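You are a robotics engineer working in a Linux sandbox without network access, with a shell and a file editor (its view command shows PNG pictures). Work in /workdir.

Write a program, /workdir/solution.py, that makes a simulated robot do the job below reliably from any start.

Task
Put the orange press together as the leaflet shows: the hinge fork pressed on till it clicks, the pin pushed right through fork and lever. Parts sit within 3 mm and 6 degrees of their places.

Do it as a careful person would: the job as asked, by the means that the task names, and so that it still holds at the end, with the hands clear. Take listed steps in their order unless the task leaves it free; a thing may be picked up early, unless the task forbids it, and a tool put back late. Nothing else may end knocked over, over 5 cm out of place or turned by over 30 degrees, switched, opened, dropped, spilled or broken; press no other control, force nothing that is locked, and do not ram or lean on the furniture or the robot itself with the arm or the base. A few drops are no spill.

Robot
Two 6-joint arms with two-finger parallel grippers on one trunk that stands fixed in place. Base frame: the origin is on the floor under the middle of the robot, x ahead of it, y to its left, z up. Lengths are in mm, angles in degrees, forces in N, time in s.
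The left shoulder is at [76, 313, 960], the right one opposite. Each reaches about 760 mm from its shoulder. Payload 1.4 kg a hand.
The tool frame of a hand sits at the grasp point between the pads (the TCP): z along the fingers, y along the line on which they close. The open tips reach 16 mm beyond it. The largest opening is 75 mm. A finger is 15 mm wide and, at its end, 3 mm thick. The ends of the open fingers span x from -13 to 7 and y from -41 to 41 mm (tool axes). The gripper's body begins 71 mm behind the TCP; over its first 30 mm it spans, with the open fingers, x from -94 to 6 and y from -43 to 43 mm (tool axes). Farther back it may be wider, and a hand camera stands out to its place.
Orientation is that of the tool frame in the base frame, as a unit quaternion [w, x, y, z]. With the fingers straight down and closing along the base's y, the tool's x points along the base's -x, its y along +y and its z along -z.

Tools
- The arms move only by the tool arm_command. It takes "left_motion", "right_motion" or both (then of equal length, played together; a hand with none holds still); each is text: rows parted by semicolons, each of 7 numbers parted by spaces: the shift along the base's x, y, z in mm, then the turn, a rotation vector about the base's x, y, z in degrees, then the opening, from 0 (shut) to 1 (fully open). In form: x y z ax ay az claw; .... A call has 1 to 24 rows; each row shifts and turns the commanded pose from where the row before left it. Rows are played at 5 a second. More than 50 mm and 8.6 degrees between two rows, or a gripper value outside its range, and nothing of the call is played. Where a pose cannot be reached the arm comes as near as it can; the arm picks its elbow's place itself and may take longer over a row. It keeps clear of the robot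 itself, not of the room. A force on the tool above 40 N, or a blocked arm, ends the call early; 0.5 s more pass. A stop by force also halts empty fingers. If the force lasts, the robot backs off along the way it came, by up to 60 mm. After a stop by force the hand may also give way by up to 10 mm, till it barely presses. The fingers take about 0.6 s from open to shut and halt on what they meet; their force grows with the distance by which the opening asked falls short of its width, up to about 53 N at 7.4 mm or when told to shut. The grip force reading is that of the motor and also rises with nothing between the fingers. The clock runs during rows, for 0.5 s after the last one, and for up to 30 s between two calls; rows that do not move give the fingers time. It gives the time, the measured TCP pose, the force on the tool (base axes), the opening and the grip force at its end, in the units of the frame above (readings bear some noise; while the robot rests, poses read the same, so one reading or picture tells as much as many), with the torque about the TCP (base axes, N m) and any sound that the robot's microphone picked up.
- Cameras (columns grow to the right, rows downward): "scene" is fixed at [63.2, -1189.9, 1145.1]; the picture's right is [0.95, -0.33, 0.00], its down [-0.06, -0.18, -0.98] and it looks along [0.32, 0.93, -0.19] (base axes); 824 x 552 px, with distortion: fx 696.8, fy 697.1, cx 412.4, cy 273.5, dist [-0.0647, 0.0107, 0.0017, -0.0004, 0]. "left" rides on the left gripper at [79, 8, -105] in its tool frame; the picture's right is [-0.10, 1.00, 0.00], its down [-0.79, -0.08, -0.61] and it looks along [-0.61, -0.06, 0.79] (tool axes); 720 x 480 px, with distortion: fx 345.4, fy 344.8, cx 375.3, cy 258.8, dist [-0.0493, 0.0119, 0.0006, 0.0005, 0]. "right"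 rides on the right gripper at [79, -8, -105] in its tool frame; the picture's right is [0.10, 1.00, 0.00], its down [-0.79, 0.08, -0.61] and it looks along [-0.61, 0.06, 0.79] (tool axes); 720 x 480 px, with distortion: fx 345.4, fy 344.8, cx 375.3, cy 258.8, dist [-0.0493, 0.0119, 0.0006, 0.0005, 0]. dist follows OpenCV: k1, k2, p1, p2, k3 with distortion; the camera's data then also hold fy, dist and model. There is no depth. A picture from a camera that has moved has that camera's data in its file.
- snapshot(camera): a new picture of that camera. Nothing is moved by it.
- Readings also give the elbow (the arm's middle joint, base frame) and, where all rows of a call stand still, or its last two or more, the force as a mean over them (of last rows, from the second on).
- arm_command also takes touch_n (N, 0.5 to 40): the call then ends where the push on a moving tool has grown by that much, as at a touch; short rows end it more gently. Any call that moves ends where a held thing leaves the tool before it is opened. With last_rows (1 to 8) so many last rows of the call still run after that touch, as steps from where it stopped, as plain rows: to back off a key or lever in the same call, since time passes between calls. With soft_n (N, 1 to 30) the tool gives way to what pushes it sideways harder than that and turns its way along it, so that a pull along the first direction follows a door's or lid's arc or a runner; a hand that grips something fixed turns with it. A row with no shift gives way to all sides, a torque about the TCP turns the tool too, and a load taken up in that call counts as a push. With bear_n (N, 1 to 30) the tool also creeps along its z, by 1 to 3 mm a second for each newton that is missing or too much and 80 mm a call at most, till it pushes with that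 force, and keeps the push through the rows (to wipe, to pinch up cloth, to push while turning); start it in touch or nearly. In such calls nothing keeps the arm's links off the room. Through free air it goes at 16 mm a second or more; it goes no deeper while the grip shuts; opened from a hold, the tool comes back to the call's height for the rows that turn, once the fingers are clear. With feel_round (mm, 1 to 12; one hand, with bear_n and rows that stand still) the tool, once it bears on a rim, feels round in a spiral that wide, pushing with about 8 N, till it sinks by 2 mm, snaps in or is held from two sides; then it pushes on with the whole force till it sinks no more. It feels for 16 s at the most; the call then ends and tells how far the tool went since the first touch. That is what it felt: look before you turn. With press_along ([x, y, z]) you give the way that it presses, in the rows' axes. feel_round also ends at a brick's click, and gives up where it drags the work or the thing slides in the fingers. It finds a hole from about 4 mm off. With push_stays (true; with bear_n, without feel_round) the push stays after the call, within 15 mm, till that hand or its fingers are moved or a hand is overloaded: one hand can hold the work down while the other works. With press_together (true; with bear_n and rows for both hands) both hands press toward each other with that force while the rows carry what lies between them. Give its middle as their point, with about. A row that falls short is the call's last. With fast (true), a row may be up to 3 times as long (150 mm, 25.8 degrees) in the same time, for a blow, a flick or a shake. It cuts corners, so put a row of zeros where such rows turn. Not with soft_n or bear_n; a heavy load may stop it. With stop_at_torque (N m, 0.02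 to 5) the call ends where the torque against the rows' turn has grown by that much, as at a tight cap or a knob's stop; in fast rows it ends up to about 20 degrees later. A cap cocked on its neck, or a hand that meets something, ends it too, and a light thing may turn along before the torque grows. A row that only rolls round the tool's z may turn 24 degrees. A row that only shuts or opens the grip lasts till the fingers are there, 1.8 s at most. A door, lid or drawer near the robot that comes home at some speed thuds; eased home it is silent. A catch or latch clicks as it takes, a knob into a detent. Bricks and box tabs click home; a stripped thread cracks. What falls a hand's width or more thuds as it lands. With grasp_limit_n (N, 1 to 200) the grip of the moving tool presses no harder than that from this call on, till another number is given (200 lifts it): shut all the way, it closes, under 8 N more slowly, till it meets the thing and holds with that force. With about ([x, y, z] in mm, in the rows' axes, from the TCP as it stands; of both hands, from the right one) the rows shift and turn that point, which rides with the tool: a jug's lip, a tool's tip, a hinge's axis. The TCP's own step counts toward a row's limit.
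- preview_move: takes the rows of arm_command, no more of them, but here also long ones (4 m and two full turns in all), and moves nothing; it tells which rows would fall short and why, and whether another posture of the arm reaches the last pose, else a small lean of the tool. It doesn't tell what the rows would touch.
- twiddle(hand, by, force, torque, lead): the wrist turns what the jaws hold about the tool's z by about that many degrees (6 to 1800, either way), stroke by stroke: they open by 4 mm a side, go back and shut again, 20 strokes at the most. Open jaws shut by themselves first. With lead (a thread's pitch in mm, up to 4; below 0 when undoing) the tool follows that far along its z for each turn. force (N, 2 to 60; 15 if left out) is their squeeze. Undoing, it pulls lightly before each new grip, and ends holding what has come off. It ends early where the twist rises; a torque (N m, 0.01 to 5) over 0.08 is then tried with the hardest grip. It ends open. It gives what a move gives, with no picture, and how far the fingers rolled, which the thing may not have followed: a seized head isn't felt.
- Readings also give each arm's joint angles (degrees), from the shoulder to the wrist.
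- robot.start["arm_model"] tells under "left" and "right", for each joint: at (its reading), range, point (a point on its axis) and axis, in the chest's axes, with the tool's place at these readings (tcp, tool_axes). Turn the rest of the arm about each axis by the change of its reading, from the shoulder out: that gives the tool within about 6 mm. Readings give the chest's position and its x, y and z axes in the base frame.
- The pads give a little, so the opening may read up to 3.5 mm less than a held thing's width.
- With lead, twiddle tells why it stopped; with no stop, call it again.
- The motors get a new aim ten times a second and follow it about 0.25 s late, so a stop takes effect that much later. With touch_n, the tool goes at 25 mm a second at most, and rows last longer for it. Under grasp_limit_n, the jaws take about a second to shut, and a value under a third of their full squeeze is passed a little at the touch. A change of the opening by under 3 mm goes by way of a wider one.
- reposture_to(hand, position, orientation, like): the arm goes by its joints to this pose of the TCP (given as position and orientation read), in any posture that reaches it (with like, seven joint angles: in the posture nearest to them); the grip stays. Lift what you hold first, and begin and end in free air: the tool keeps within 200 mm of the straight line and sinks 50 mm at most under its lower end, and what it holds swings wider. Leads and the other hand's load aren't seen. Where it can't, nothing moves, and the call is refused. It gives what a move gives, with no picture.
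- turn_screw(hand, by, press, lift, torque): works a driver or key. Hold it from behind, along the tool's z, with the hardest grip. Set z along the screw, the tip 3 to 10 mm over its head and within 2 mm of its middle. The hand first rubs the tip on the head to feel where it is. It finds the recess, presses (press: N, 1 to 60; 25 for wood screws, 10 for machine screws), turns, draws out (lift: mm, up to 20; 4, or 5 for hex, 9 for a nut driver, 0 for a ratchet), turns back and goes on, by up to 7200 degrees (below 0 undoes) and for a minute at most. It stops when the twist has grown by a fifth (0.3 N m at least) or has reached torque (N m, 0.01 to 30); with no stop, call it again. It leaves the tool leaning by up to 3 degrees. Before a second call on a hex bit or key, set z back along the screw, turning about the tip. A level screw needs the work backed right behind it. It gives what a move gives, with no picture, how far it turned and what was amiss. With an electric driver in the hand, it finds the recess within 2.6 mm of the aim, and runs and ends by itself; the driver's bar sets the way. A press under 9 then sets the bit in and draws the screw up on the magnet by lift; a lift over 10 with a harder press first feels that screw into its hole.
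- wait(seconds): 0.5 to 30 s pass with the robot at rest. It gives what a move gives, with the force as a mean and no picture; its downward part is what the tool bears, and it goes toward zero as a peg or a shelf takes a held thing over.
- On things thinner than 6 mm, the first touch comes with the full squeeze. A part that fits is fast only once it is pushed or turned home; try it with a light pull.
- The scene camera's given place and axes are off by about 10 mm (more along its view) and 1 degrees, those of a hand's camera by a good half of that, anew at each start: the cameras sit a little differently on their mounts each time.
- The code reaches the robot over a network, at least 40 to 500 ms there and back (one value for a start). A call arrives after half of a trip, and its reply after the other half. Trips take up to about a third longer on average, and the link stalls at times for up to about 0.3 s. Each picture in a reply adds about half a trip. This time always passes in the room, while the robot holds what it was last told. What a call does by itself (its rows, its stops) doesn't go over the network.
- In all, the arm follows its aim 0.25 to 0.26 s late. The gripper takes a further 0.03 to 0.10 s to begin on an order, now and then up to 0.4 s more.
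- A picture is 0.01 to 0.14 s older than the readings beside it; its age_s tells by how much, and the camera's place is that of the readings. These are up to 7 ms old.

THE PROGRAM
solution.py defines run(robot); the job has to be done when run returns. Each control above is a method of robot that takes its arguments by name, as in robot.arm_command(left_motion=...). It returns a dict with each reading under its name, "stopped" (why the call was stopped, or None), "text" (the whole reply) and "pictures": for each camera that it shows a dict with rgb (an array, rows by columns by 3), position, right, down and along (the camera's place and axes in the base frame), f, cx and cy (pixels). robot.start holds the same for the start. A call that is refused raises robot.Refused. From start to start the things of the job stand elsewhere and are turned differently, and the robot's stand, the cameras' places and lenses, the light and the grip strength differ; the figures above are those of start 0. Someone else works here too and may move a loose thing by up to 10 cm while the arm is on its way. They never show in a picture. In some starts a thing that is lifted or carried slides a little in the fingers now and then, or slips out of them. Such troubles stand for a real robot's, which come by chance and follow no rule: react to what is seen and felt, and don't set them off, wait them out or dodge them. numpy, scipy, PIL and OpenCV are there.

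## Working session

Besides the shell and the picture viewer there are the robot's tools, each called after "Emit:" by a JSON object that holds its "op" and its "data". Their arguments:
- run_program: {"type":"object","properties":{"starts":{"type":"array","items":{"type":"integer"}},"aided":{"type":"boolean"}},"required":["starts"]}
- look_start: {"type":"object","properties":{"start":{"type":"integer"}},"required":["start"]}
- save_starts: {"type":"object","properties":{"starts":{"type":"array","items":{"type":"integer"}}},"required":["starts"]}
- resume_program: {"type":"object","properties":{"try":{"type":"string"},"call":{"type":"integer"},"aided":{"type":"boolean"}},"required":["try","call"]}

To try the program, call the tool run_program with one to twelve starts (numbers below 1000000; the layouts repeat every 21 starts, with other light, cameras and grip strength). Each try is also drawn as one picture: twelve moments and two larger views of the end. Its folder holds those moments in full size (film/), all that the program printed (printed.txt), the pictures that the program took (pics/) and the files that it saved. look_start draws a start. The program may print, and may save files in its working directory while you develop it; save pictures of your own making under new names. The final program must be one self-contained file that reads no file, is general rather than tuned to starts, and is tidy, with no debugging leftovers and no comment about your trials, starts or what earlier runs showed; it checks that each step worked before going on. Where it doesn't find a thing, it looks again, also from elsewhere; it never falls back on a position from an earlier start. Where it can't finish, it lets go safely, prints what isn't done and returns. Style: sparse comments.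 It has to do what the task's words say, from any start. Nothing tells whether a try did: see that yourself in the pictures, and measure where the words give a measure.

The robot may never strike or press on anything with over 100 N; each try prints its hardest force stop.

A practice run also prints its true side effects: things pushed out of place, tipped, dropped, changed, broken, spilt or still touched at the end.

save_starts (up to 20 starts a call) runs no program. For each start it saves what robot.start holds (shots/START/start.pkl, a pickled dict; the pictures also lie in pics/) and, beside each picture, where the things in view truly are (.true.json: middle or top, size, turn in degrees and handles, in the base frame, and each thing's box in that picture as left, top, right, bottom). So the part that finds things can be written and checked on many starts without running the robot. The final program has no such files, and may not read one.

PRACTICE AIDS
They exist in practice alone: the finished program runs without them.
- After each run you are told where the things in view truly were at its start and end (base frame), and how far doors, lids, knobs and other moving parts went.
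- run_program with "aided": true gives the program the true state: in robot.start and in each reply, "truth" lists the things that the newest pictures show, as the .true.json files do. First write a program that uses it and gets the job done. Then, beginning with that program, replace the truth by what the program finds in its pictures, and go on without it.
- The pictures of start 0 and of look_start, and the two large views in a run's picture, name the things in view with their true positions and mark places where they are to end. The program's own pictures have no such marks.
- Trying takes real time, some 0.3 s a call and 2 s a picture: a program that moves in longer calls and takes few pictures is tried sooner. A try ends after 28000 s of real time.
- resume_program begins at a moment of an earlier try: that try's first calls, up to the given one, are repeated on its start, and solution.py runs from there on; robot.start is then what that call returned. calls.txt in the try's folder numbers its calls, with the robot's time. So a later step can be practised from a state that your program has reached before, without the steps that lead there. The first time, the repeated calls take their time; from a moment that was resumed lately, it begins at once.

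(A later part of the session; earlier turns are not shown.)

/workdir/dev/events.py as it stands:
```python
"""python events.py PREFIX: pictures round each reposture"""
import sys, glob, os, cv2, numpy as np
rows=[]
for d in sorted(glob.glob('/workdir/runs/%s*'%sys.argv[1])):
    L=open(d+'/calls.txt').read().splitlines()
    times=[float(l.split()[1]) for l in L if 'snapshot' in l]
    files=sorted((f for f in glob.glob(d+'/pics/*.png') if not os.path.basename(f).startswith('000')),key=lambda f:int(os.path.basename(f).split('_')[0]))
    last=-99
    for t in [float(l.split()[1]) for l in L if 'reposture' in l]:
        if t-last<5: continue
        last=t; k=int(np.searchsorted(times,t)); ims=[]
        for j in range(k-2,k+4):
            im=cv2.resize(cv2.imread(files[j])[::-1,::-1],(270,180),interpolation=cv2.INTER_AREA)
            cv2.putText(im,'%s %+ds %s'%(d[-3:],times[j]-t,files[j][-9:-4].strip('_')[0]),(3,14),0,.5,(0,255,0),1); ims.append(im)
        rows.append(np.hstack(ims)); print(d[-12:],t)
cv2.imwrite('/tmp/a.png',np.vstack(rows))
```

View /tmp/a.png

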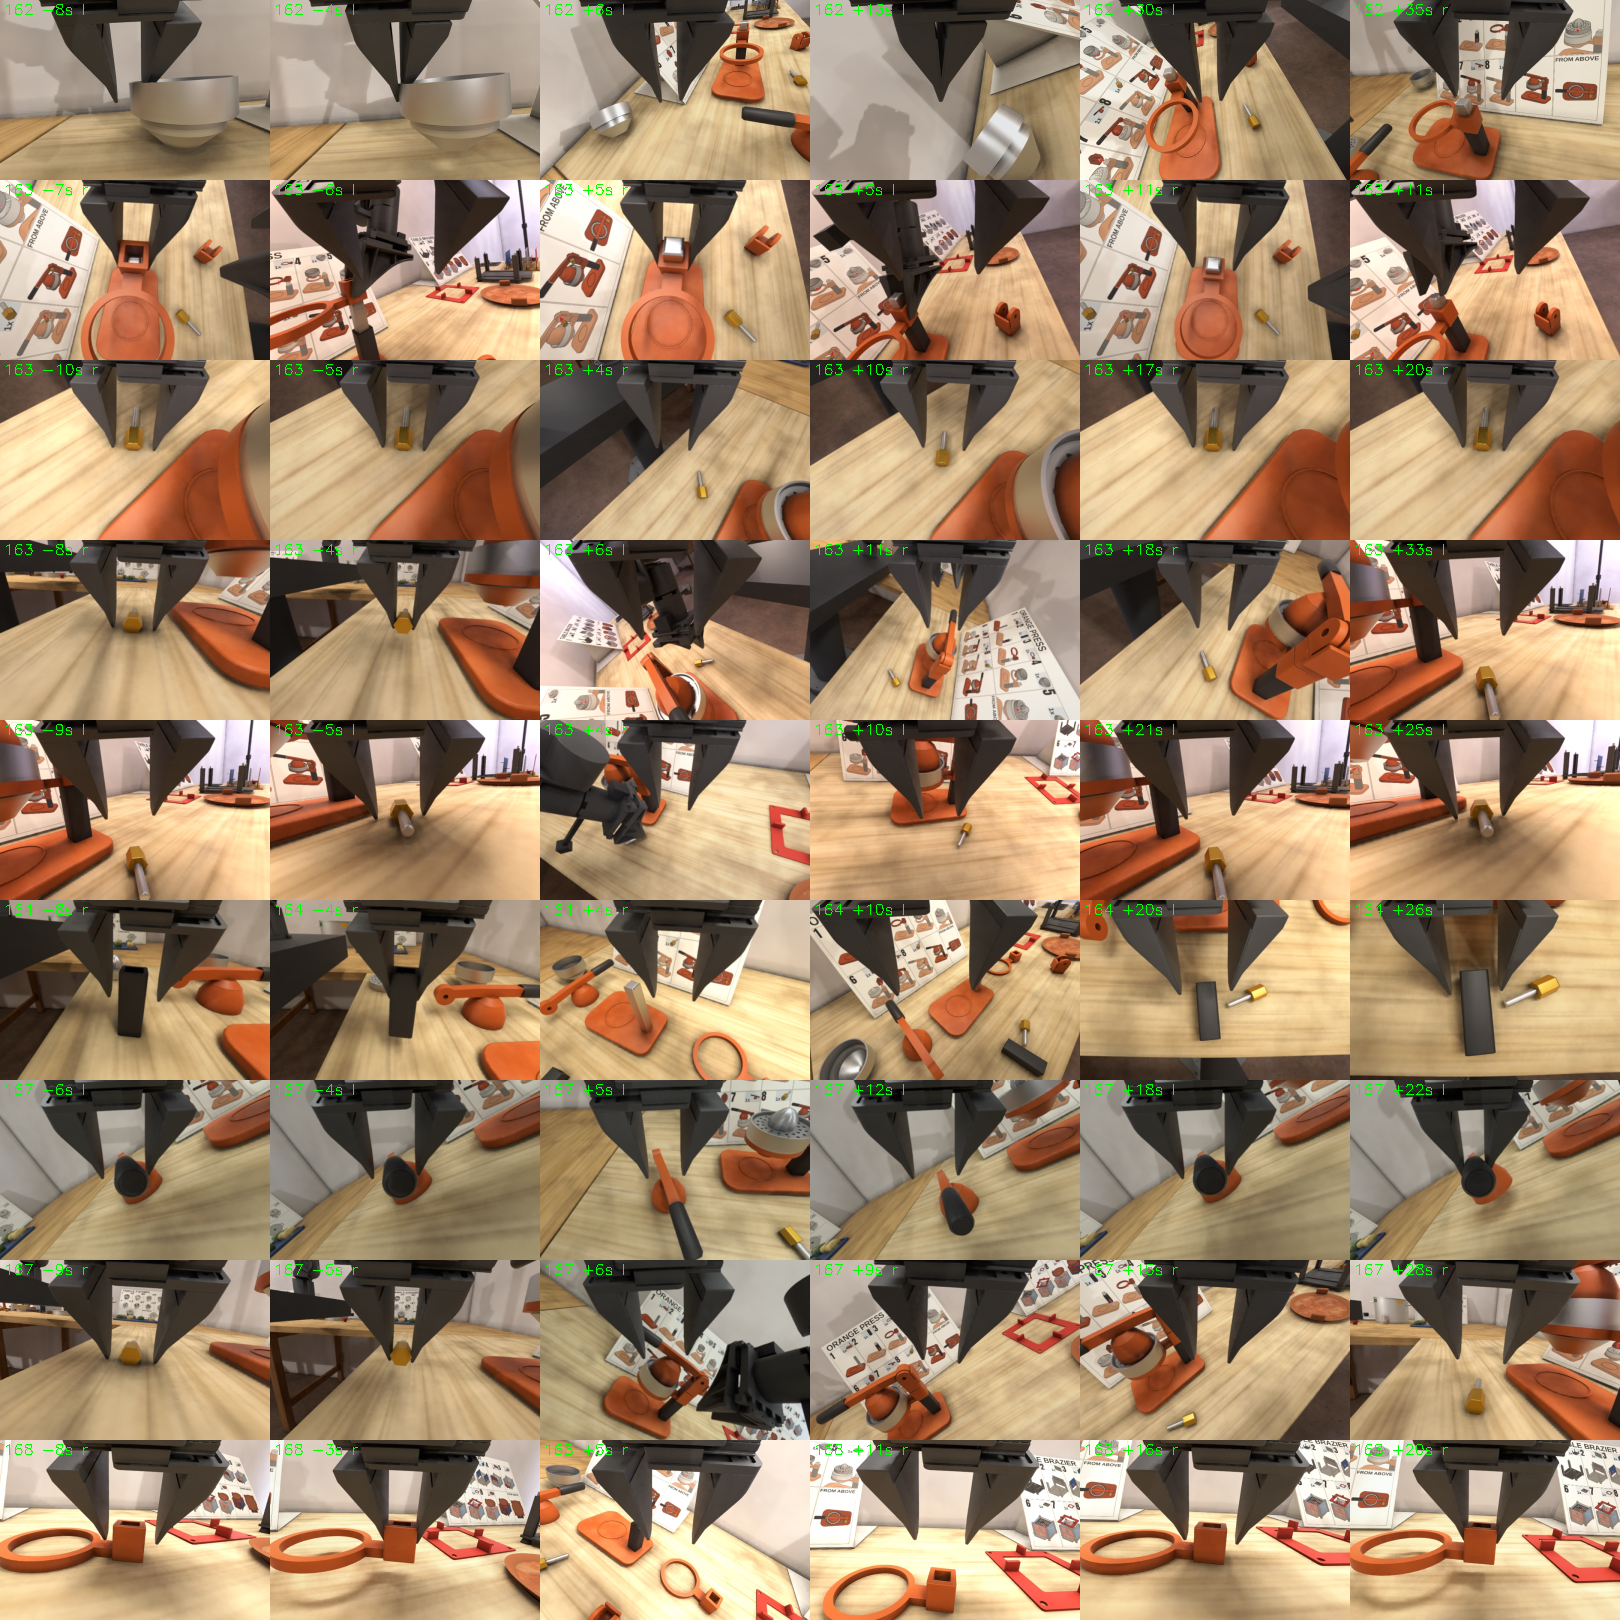

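Emit:
{"op": "run_program", "data": {"starts": [173,174,175,176,177,178,179,180,181,308,183,188]}}

```text
start 173: the program ran to its end; ended at 780 s after 447 calls; force stops 0; side effects: none; picture: runs/049_start173/film.png
truly, at the start (base frame, mm): column sleeve middle [380.0, -131.0, 777.0], turned -165.0 degrees; ring bracket middle [593.0, -295.0, 757.0], turned 114.0 degrees; juice funnel middle [665.0, 327.0, 771.0], turned -37.0 degrees; cone strainer middle [414.0, 269.0, 765.0], turned -69.0 degrees; press lever middle [508.0, 154.0, 774.0], turned -179.0 degrees; hinge pin middle [435.0, -95.0, 749.0], turned 174.0 degrees; hinge fork middle [421.0, -284.0, 768.0], turned -178.0 degrees; orange press base middle [565.0, -48.0, 812.0], turned -90.0 degrees; banana leaf tamale middle [240.0, 716.0, 760.0], turned 2.0 degrees; corn husk tamale middle [310.0, 716.0, 760.0], turned 1.0 degrees; banana leaf tamale middle [378.0, 716.0, 760.0], turned 2.0 degrees; corn husk tamale middle [450.0, 716.0, 760.0], turned -1.0 degrees; tamale tray middle [345.0, 780.0, 746.0], turned 0.0 degrees; banana leaf tamale middle [313.0, 846.0, 760.0], turned -2.0 degrees
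truly, at the end (base frame, mm): column sleeve middle [565.0, -111.0, 793.0], turned -180.0 degrees; ring bracket middle [565.0, -54.0, 846.0], turned -90.0 degrees; juice funnel middle [564.0, -30.0, 835.0], turned -34.0 degrees; cone strainer middle [565.0, -31.0, 866.0], turned -158.0 degrees; press lever middle [567.0, -18.0, 894.0], turned -91.0 degrees; hinge pin middle [556.0, -110.0, 907.0], turned -89.0 degrees; hinge fork middle [565.0, -113.0, 894.0], turned -90.0 degrees; clay griddle middle [440.0, -530.0, 755.0], turned -70.0 degrees; corn husk tamale middle [310.0, 716.0, 760.0], turned 1.0 degrees; banana leaf tamale middle [240.0, 716.0, 760.0], turned 2.0 degrees; banana leaf tamale middle [378.0, 716.0, 760.0], turned 2.0 degrees; corn husk tamale middle [450.0, 716.0, 760.0], turned -1.0 degrees; pot frame middle [625.0, -510.0, 750.0], turned -90.0 degrees; brazier base middle [491.0, -735.0, 799.0], turned -90.0 degrees; tamale tray middle [345.0, 780.0, 746.0], turned 0.0 degrees

start 174: the program ran to its end; ended at 840 s after 484 calls; force stops 0; side effects: none; picture: runs/049_start174/film.png
truly, at the start (base frame, mm): column sleeve middle [488.0, -87.0, 777.0], turned -110.0 degrees; ring bracket middle [591.0, -251.0, 757.0], turned -76.0 degrees; juice funnel middle [645.0, 308.0, 771.0], turned 102.0 degrees; cone strainer middle [465.0, 308.0, 765.0], turned -115.0 degrees; press lever middle [511.0, 174.0, 774.0], turned -166.0 degrees; hinge pin middle [458.0, 39.0, 749.0], turned 109.0 degrees; hinge fork middle [405.0, -201.0, 768.0], turned -81.0 degrees; banana leaf tamale middle [290.0, 766.0, 760.0], turned 2.0 degrees; corn husk tamale middle [360.0, 766.0, 760.0], turned 1.0 degrees; banana leaf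 tamale middle [428.0, 766.0, 760.0], turned 2.0 degrees; orange press base middle [615.0, 2.0, 812.0], turned -90.0 degrees; corn husk tamale middle [500.0, 766.0, 760.0], turned -1.0 degrees; tamale tray middle [395.0, 830.0, 746.0], turned 0.0 degrees
truly, at the end (base frame, mm): column sleeve middle [615.0, -61.0, 793.0], turned -89.0 degrees; ring bracket middle [615.0, -4.0, 846.0], turned -90.0 degrees; juice funnel middle [614.0, 19.0, 835.0], turned 155.0 degrees; cone strainer middle [615.0, 20.0, 866.0], turned -110.0 degrees; press lever middle [614.0, 32.0, 894.0], turned -89.0 degrees; hinge pin middle [607.0, -60.0, 907.0], turned -89.0 degrees; hinge fork middle [615.0, -63.0, 894.0], turned -89.0 degrees; clay griddle middle [490.0, -480.0, 755.0], turned -70.0 degrees; banana leaf tamale middle [290.0, 766.0, 760.0], turned 2.0 degrees; corn husk tamale middle [360.0, 766.0, 760.0], turned 1.0 degrees; brazier base middle [541.0, -685.0, 799.0], turned -90.0 degrees; banana leaf tamale middle [428.0, 766.0, 760.0], turned 2.0 degrees; pot frame middle [675.0, -460.0, 750.0], turned -90.0 degrees

start 175: the program ran to its end; ended at 746 s after 477 calls; force stops 0; side effects: none; picture: runs/049_start175/film.png
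truly, at the start (base frame, mm): column sleeve middle [357.0, -220.0, 777.0], turned 67.0 degrees; ring bracket middle [485.0, -284.0, 757.0], turned 26.0 degrees; juice funnel middle [614.0, 317.0, 771.0], turned 163.0 degrees; cone strainer middle [459.0, 308.0, 765.0], turned 71.0 degrees; press lever middle [477.0, 166.0, 774.0], turned -172.0 degrees; hinge pin middle [395.0, -107.0, 749.0], turned -173.0 degrees; hinge fork middle [359.0, -322.0, 768.0], turned -41.0 degrees; orange press base middle [565.0, 2.0, 812.0], turned -90.0 degrees; banana leaf tamale middle [240.0, 766.0, 760.0], turned 2.0 degrees; corn husk tamale middle [310.0, 766.0, 760.0], turned 1.0 degrees; banana leaf tamale middle [378.0, 766.0, 760.0], turned 2.0 degrees; clay griddle middle [440.0, -480.0, 755.0], turned -70.0 degrees; corn husk tamale middle [450.0, 766.0, 760.0], turned -1.0 degrees
truly, at the end (base frame, mm): column sleeve middle [565.0, -60.0, 793.0], turned 0.0 degrees; ring bracket middle [565.0, -4.0, 846.0], turned -90.0 degrees; juice funnel middle [564.0, 20.0, 835.0], turned 171.0 degrees; cone strainer middle [565.0, 21.0, 866.0], turned 60.0 degrees; press lever middle [565.0, 31.0, 895.0], turned -89.0 degrees; hinge pin middle [557.0, -60.0, 907.0], turned -89.0 degrees; hinge fork middle [565.0, -63.0, 894.0], turned -90.0 degrees; clay griddle middle [440.0, -480.0, 755.0], turned -70.0 degrees; brazier base middle [491.0, -685.0, 799.0], turned -90.0 degrees; corn husk tamale middle [310.0, 766.0, 760.0], turned 1.0 degrees; banana leaf tamale middle [240.0, 766.0, 760.0], turned 2.0 degrees; pot frame middle [625.0, -460.0, 750.0], turned -90.0 degrees; corn husk tamale middle [450.0, 766.0, 760.0], turned -1.0 degrees

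start 176: the program ran to its end; ended at 715 s after 386 calls; force stops 0; side effects: none; picture: runs/049_start176/film.png
truly, at the start (base frame, mm): column sleeve middle [584.0, -155.0, 777.0], turned -58.0 degrees; ring bracket middle [452.0, -255.0, 757.0], turned 77.0 degrees; juice funnel middle [577.0, 364.0, 771.0], turned 52.0 degrees; cone strainer middle [364.0, 299.0, 765.0], turned -98.0 degrees; press lever middle [450.0, 193.0, 774.0], turned 1.0 degrees; hinge pin middle [354.0, -131.0, 749.0], turned 158.0 degrees; hinge fork middle [320.0, -313.0, 768.0], turned 105.0 degrees; clay griddle middle [390.0, -480.0, 755.0], turned -70.0 degrees; brazier base middle [441.0, -685.0, 799.0], turned -90.0 degrees; corn husk tamale middle [260.0, 766.0, 760.0], turned 1.0 degrees; pot frame middle [575.0, -460.0, 750.0], turned -90.0 degrees; banana leaf tamale middle [190.0, 766.0, 760.0], turned 2.0 degrees; banana leaf tamale middle [328.0, 766.0, 760.0], turned 2.0 degrees; corn husk tamale middle [400.0, 766.0, 760.0], turned -1.0 degrees
truly, at the end (base frame, mm): column sleeve middle [515.0, -61.0, 793.0], turned -90.0 degrees; ring bracket middle [515.0, -4.0, 846.0], turned -90.0 degrees; juice funnel middle [515.0, 19.0, 835.0], turned 105.0 degrees; cone strainer middle [516.0, 20.0, 866.0], turned 160.0 degrees; press lever middle [515.0, 31.0, 895.0], turned -90.0 degrees; hinge pin middle [507.0, -61.0, 907.0], turned -90.0 degrees; hinge fork middle [515.0, -63.0, 894.0], turned -90.0 degrees; clay griddle middle [390.0, -480.0, 755.0], turned -70.0 degrees; pot frame middle [575.0, -460.0, 750.0], turned -90.0 degrees; brazier base middle [441.0, -685.0, 799.0], turned -90.0 degrees; banana leaf tamale middle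 [328.0, 766.0, 760.0], turned 2.0 degrees; corn husk tamale middle [260.0, 766.0, 760.0], turned 1.0 degrees; corn husk tamale middle [400.0, 766.0, 760.0], turned -1.0 degrees; banana leaf tamale middle [190.0, 766.0, 760.0], turned 2.0 degrees

start 177: the program ran to its end; ended at 758 s after 473 calls; force stops 0; side effects: none; picture: runs/049_start177/film.png
truly, at the start (base frame, mm): column sleeve middle [505.0, 84.0, 777.0], turned -102.0 degrees; ring bracket middle [589.0, -276.0, 757.0], turned 5.0 degrees; juice funnel middle [696.0, 290.0, 771.0], turned -166.0 degrees; cone strainer middle [479.0, 327.0, 765.0], turned -73.0 degrees; press lever middle [498.0, 198.0, 774.0], turned 171.0 degrees; hinge pin middle [491.0, -84.0, 749.0], turned 169.0 degrees; hinge fork middle [454.0, -233.0, 768.0], turned 94.0 degrees; clay griddle middle [490.0, -480.0, 755.0], turned -70.0 degrees; orange press base middle [615.0, 2.0, 812.0], turned -90.0 degrees; brazier base middle [541.0, -685.0, 799.0], turned -90.0 degrees
truly, at the end (base frame, mm): column sleeve middle [615.0, -61.0, 793.0], turned -90.0 degrees; ring bracket middle [615.0, -4.0, 846.0], turned -90.0 degrees; juice funnel middle [614.0, 20.0, 835.0], turned -175.0 degrees; cone strainer middle [616.0, 20.0, 866.0], turned -44.0 degrees; press lever middle [616.0, 32.0, 894.0], turned -91.0 degrees; hinge pin middle [606.0, -60.0, 907.0], turned -90.0 degrees; hinge fork middle [615.0, -63.0, 894.0], turned -90.0 degrees; clay griddle middle [490.0, -480.0, 755.0], turned -70.0 degrees; brazier base middle [541.0, -685.0, 799.0], turned -90.0 degrees; banana leaf tamale middle [428.0, 766.0, 760.0], turned 2.0 degrees; pot frame middle [675.0, -460.0, 750.0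], turned -90.0 degrees; corn husk tamale middle [500.0, 766.0, 760.0], turned -1.0 degrees

start 178: the program ran to its end; ended at 667 s after 379 calls; force stops 0; side effects: none; picture: runs/049_start178/film.png
truly, at the start (base frame, mm): column sleeve middle [326.0, -303.0, 777.0], turned 94.0 degrees; ring bracket middle [473.0, -195.0, 757.0], turned 106.0 degrees; juice funnel middle [546.0, 271.0, 771.0], turned -6.0 degrees; cone strainer middle [355.0, 359.0, 765.0], turned -18.0 degrees; press lever middle [468.0, 160.0, 774.0], turned -177.0 degrees; hinge pin middle [335.0, -11.0, 749.0], turned -16.0 degrees; hinge fork middle [319.0, -205.0, 768.0], turned 37.0 degrees; orange press base middle [515.0, 2.0, 812.0], turned -90.0 degrees; corn husk tamale middle [260.0, 766.0, 760.0], turned 1.0 degrees; banana leaf tamale middle [328.0, 766.0, 760.0], turned 2.0 degrees; corn husk tamale middle [400.0, 766.0, 760.0], turned -1.0 degrees; clay griddle middle [390.0, -480.0, 755.0], turned -70.0 degrees; tamale tray middle [295.0, 830.0, 746.0], turned 0.0 degrees
truly, at the end (base frame, mm): column sleeve middle [515.0, -61.0, 793.0], turned 180.0 degrees; ring bracket middle [515.0, -4.0, 846.0], turned -90.0 degrees; juice funnel middle [515.0, 20.0, 835.0], turned 66.0 degrees; cone strainer middle [515.0, 19.0, 866.0], turned -66.0 degrees; press lever middle [515.0, 31.0, 895.0], turned -90.0 degrees; hinge pin middle [507.0, -60.0, 907.0], turned -90.0 degrees; hinge fork middle [515.0, -63.0, 894.0], turned -90.0 degrees; clay griddle middle [390.0, -480.0, 755.0], turned -70.0 degrees; brazier base middle [441.0, -685.0, 799.0], turned -90.0 degrees; pot frame middle [575.0, -460.0, 750.0], turned -90.0 degrees;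 banana leaf tamale middle [328.0, 766.0, 760.0], turned 2.0 degrees; corn husk tamale middle [260.0, 766.0, 760.0], turned 1.0 degrees

start 179: the program ran to its end; ended at 811 s after 473 calls; force stops 0; side effects: none; picture: runs/049_start179/film.png
truly, at the start (base frame, mm): column sleeve middle [502.0, -140.0, 777.0], turned -65.0 degrees; ring bracket middle [654.0, -225.0, 757.0], turned -141.0 degrees; juice funnel middle [617.0, 313.0, 771.0], turned -93.0 degrees; cone strainer middle [472.0, -5.0, 765.0], turned 12.0 degrees; press lever middle [507.0, 187.0, 774.0], turned -166.0 degrees; hinge pin middle [433.0, -123.0, 749.0], turned -98.0 degrees; hinge fork middle [515.0, -284.0, 768.0], turned 70.0 degrees; clay griddle middle [490.0, -480.0, 755.0], turned -70.0 degrees; banana leaf tamale middle [290.0, 766.0, 760.0], turned 2.0 degrees; corn husk tamale middle [360.0, 766.0, 760.0], turned 1.0 degrees; banana leaf tamale middle [428.0, 766.0, 760.0], turned 2.0 degrees; brazier base middle [541.0, -685.0, 799.0], turned -90.0 degrees
truly, at the end (base frame, mm): column sleeve middle [615.0, -60.0, 793.0], turned -90.0 degrees; ring bracket middle [615.0, -4.0, 846.0], turned -90.0 degrees; juice funnel middle [615.0, 19.0, 835.0], turned -59.0 degrees; cone strainer middle [616.0, 19.0, 866.0], turned -11.0 degrees; press lever middle [615.0, 31.0, 895.0], turned -90.0 degrees; hinge pin middle [607.0, -61.0, 907.0], turned -89.0 degrees; hinge fork middle [615.0, -63.0, 894.0], turned -90.0 degrees; clay griddle middle [490.0, -480.0, 755.0], turned -70.0 degrees; banana leaf tamale middle [290.0, 766.0, 760.0], turned 2.0 degrees; brazier base middle [541.0, -685.0, 799.0], turned -90.0 degrees; corn husk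 tamale middle [360.0, 766.0, 760.0], turned 1.0 degrees; banana leaf tamale middle [428.0, 766.0, 760.0], turned 2.0 degrees; pot frame middle [675.0, -460.0, 750.0], turned -90.0 degrees

start 180: the program ran to its end; ended at 711 s after 448 calls; force stops 0; side effects: none; picture: runs/049_start180/film.png
truly, at the start (base frame, mm): column sleeve middle [398.0, -265.0, 777.0], turned 67.0 degrees; ring bracket middle [575.0, -198.0, 757.0], turned 177.0 degrees; juice funnel middle [566.0, 333.0, 771.0], turned 163.0 degrees; cone strainer middle [418.0, 324.0, 765.0], turned 35.0 degrees; press lever middle [449.0, 204.0, 774.0], turned -175.0 degrees; hinge pin middle [388.0, -13.0, 749.0], turned -1.0 degrees; hinge fork middle [455.0, -174.0, 768.0], turned -29.0 degrees; clay griddle middle [440.0, -430.0, 755.0], turned -70.0 degrees; brazier base middle [491.0, -635.0, 799.0], turned -90.0 degrees; banana leaf tamale middle [240.0, 816.0, 760.0], turned 2.0 degrees; corn husk tamale middle [310.0, 816.0, 760.0], turned 1.0 degrees; pot frame middle [625.0, -410.0, 750.0], turned -90.0 degrees; banana leaf tamale middle [378.0, 816.0, 760.0], turned 2.0 degrees
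truly, at the end (base frame, mm): column sleeve middle [565.0, -11.0, 793.0], turned 90.0 degrees; ring bracket middle [565.0, 46.0, 846.0], turned -90.0 degrees; juice funnel middle [565.0, 70.0, 835.0], turned -122.0 degrees; cone strainer middle [566.0, 70.0, 866.0], turned 1.0 degrees; press lever middle [565.0, 81.0, 895.0], turned -90.0 degrees; hinge pin middle [556.0, -11.0, 907.0], turned -90.0 degrees; hinge fork middle [565.0, -13.0, 894.0], turned -90.0 degrees; clay griddle middle [440.0, -430.0, 755.0], turned -70.0 degrees; brazier base middle [491.0, -635.0, 799.0], turned -90.0 degrees; pot frame middle [625.0, -410.0, 750.0], turned -90.0 degrees; corn husk tamale middle [310.0, 816.0, 760.0], turned 1.0 degrees

start 181: the program ran to its end; ended at 827 s after 480 calls; force stops 0; side effects: none; picture: runs/049_start181/film.png
truly, at the start (base frame, mm): column sleeve middle [445.0, 104.0, 777.0], turned -100.0 degrees; ring bracket middle [705.0, -159.0, 757.0], turned -1.0 degrees; juice funnel middle [592.0, 332.0, 771.0], turned 76.0 degrees; cone strainer middle [448.0, 359.0, 765.0], turned -9.0 degrees; press lever middle [507.0, 208.0, 774.0], turned -177.0 degrees; hinge pin middle [433.0, -110.0, 749.0], turned -39.0 degrees; hinge fork middle [491.0, -205.0, 768.0], turned 88.0 degrees; clay griddle middle [440.0, -430.0, 755.0], turned -70.0 degrees; brazier base middle [491.0, -635.0, 799.0], turned -90.0 degrees; pot frame middle [625.0, -410.0, 750.0], turned -90.0 degrees; banana leaf tamale middle [240.0, 816.0, 760.0], turned 2.0 degrees; corn husk tamale middle [310.0, 816.0, 760.0], turned 1.0 degrees; banana leaf tamale middle [378.0, 816.0, 760.0], turned 2.0 degrees
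truly, at the end (base frame, mm): column sleeve middle [565.0, -11.0, 793.0], turned 180.0 degrees; ring bracket middle [565.0, 46.0, 846.0], turned -90.0 degrees; juice funnel middle [564.0, 69.0, 835.0], turned 151.0 degrees; cone strainer middle [565.0, 68.0, 866.0], turned -22.0 degrees; press lever middle [565.0, 81.0, 894.0], turned -89.0 degrees; hinge pin middle [556.0, -11.0, 907.0], turned -90.0 degrees; hinge fork middle [565.0, -13.0, 894.0], turned -90.0 degrees; clay griddle middle [440.0, -430.0, 755.0], turned -70.0 degrees; brazier base middle [491.0, -635.0, 799.0], turned -90.0 degrees; pot frame middle [625.0, -410.0, 750.0], turned -90.0 degrees; corn husk tamale middle [310.0, 816.0, 760.0], turned 1.0 degrees; banana leaf tamale middle [240.0, 816.0, 760.0], turned 2.0 degrees; banana leaf tamale middle [378.0, 816.0, 760.0], turned 2.0 degrees

start 308: the program ran to its end; ended at 640 s after 418 calls; force stops 0; side effects: none; picture: runs/049_start308/film.png
truly, at the start (base frame, mm): column sleeve middle [412.0, -18.0, 777.0], turned -108.0 degrees; ring bracket middle [302.0, -324.0, 757.0], turned 173.0 degrees; juice funnel middle [654.0, -16.0, 771.0], turned -50.0 degrees; cone strainer middle [598.0, 232.0, 765.0], turned 7.0 degrees; press lever middle [470.0, 51.0, 774.0], turned 131.0 degrees; hinge pin middle [212.0, -170.0, 749.0], turned -106.0 degrees; hinge fork middle [334.0, -90.0, 768.0], turned 21.0 degrees; orange press base middle [437.0, -150.0, 812.0], turned -135.0 degrees; orange press leaflet middle [617.0, -300.0, 873.0], turned -135.0 degrees
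truly, at the end (base frame, mm): column sleeve middle [393.0, -195.0, 793.0], turned -44.0 degrees; ring bracket middle [432.0, -155.0, 846.0], turned -135.0 degrees; juice funnel middle [448.0, -137.0, 835.0], turned -64.0 degrees; cone strainer middle [449.0, -138.0, 866.0], turned 6.0 degrees; press lever middle [457.0, -130.0, 895.0], turned -135.0 degrees; hinge pin middle [386.0, -189.0, 907.0], turned -135.0 degrees; hinge fork middle [390.0, -197.0, 894.0], turned -136.0 degrees; pot frame middle [152.0, -520.0, 750.0], turned -135.0 degrees; orange press leaflet middle [617.0, -300.0, 873.0], turned -135.0 degrees; orange press base middle [437.0, -150.0, 812.0], turned -135.0 degrees; clay griddle middle [7.0, -403.0, 755.0], turned -115.0 degrees

start 183: the program ran to its end; ended at 737 s after 391 calls; force stops 0; side effects: none; picture: runs/049_start183/film.png
truly, at the start (base frame, mm): column sleeve middle [417.0, -333.0, 777.0], turned 85.0 degrees; ring bracket middle [513.0, -212.0, 757.0], turned 169.0 degrees; juice funnel middle [725.0, 224.0, 771.0], turned 135.0 degrees; cone strainer middle [419.0, 323.0, 765.0], turned -122.0 degrees; press lever middle [392.0, 170.0, 774.0], turned -177.0 degrees; hinge pin middle [380.0, -19.0, 749.0], turned -166.0 degrees; hinge fork middle [342.0, -199.0, 768.0], turned 125.0 degrees; clay griddle middle [390.0, -480.0, 755.0], turned -70.0 degrees; orange press base middle [515.0, 2.0, 812.0], turned -90.0 degrees; brazier base middle [441.0, -685.0, 799.0], turned -90.0 degrees; pot frame middle [575.0, -460.0, 750.0], turned -90.0 degrees
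truly, at the end (base frame, mm): column sleeve middle [515.0, -61.0, 793.0], turned 90.0 degrees; ring bracket middle [515.0, -4.0, 846.0], turned -90.0 degrees; juice funnel middle [514.0, 20.0, 835.0], turned 146.0 degrees; cone strainer middle [514.0, 20.0, 866.0], turned -170.0 degrees; press lever middle [515.0, 31.0, 895.0], turned -90.0 degrees; hinge pin middle [507.0, -60.0, 907.0], turned -89.0 degrees; hinge fork middle [515.0, -63.0, 894.0], turned -90.0 degrees; clay griddle middle [390.0, -480.0, 755.0], turned -70.0 degrees; brazier base middle [441.0, -685.0, 799.0], turned -90.0 degrees; pot frame middle [575.0, -460.0, 750.0], turned -90.0 degrees

start 188: the program ran to its end; ended at 890 s after 512 calls; force stops 0; side effects: none; picture: runs/049_start188/film.png
truly, at the start (base frame, mm): column sleeve middle [512.0, -117.0, 777.0], turned 115.0 degrees; ring bracket middle [540.0, -245.0, 757.0], turned 25.0 degrees; juice funnel middle [738.0, 292.0, 771.0], turned -122.0 degrees; cone strainer middle [457.0, 373.0, 765.0], turned -141.0 degrees; press lever middle [530.0, 203.0, 774.0], turned 32.0 degrees; hinge pin middle [462.0, -7.0, 749.0], turned 116.0 degrees; hinge fork middle [412.0, -303.0, 768.0], turned -36.0 degrees; banana leaf tamale middle [290.0, 766.0, 760.0], turned 2.0 degrees; clay griddle middle [490.0, -480.0, 755.0], turned -70.0 degrees; corn husk tamale middle [360.0, 766.0, 760.0], turned 1.0 degrees; banana leaf tamale middle [428.0, 766.0, 760.0], turned 2.0 degrees; corn husk tamale middle [500.0, 766.0, 760.0], turned -1.0 degrees; tamale tray middle [395.0, 830.0, 746.0], turned 0.0 degrees; brazier base middle [541.0, -685.0, 799.0], turned -90.0 degrees
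truly, at the end (base frame, mm): column sleeve middle [615.0, -60.0, 793.0], turned 90.0 degrees; ring bracket middle [615.0, -4.0, 846.0], turned -90.0 degrees; juice funnel middle [614.0, 19.0, 835.0], turned -83.0 degrees; cone strainer middle [614.0, 19.0, 866.0], turned -139.0 degrees; press lever middle [614.0, 31.0, 895.0], turned -89.0 degrees; hinge pin middle [606.0, -61.0, 907.0], turned -89.0 degrees; hinge fork middle [615.0, -63.0, 894.0], turned -89.0 degrees; clay griddle middle [490.0, -480.0, 755.0], turned -70.0 degrees; banana leaf tamale middle [290.0, 766.0, 760.0], turned 2.0 degrees; corn husk tamale middle [360.0, 766.0, 760.0], turned 1.0 degrees; brazier base middle [541.0, -685.0, 799.0], turned -90.0 degrees; banana leaf tamale middle [428.0, 766.0, 760.0], turned 2.0 degrees; pot frame middle [675.0, -460.0, 750.0], turned -90.0 degrees
```

```bash
cd /workdir/runs; for d in 049_*; do echo $d printed=$(wc -c < $d/printed.txt) repostures=$(grep -c reposture $d/calls.txt) same=$(cmp -s $d/solution.py ../solution.py && echo yes); done; cd ../dev; cmp ../solution.py old/final_v14.py && echo final; python events.py 049
```

```text
049_start173 printed=0 repostures=1 same=yes
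049_start174 printed=0 repostures=1 same=yes
049_start175 printed=0 repostures=0 same=yes
049_start176 printed=0 repostures=0 same=yes
049_start177 printed=0 repostures=0 same=yes
049_start178 printed=0 repostures=0 same=yes
049_start179 printed=0 repostures=0 same=yes
049_start180 printed=0 repostures=0 same=yes
049_start181 printed=0 repostures=0 same=yes
049_start183 printed=0 repostures=0 same=yes
049_start188 printed=0 repostures=0 same=yes
049_start308 printed=0 repostures=0 same=yes
final
049_start173 217.3
049_start174 276.7
```

View /tmp/a.png

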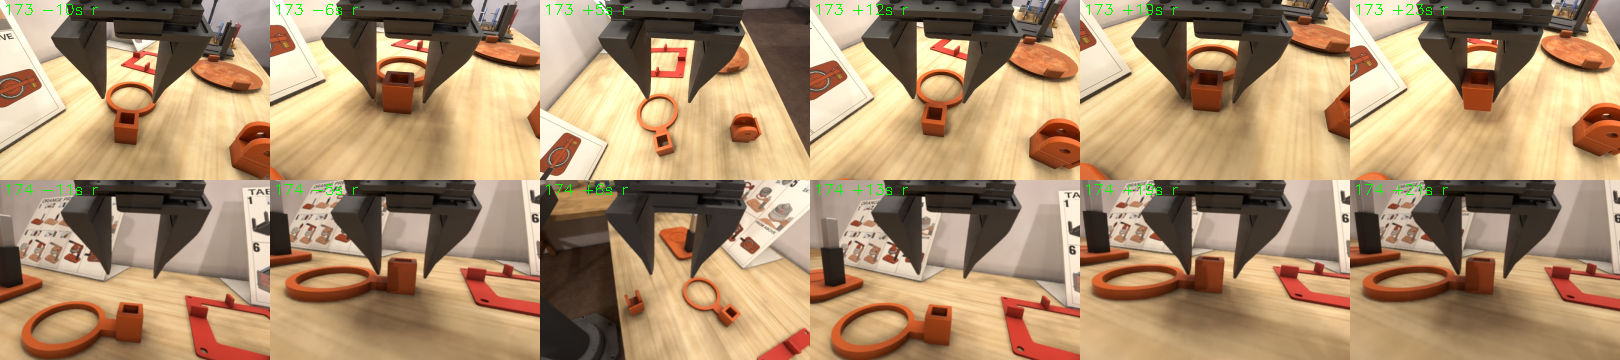

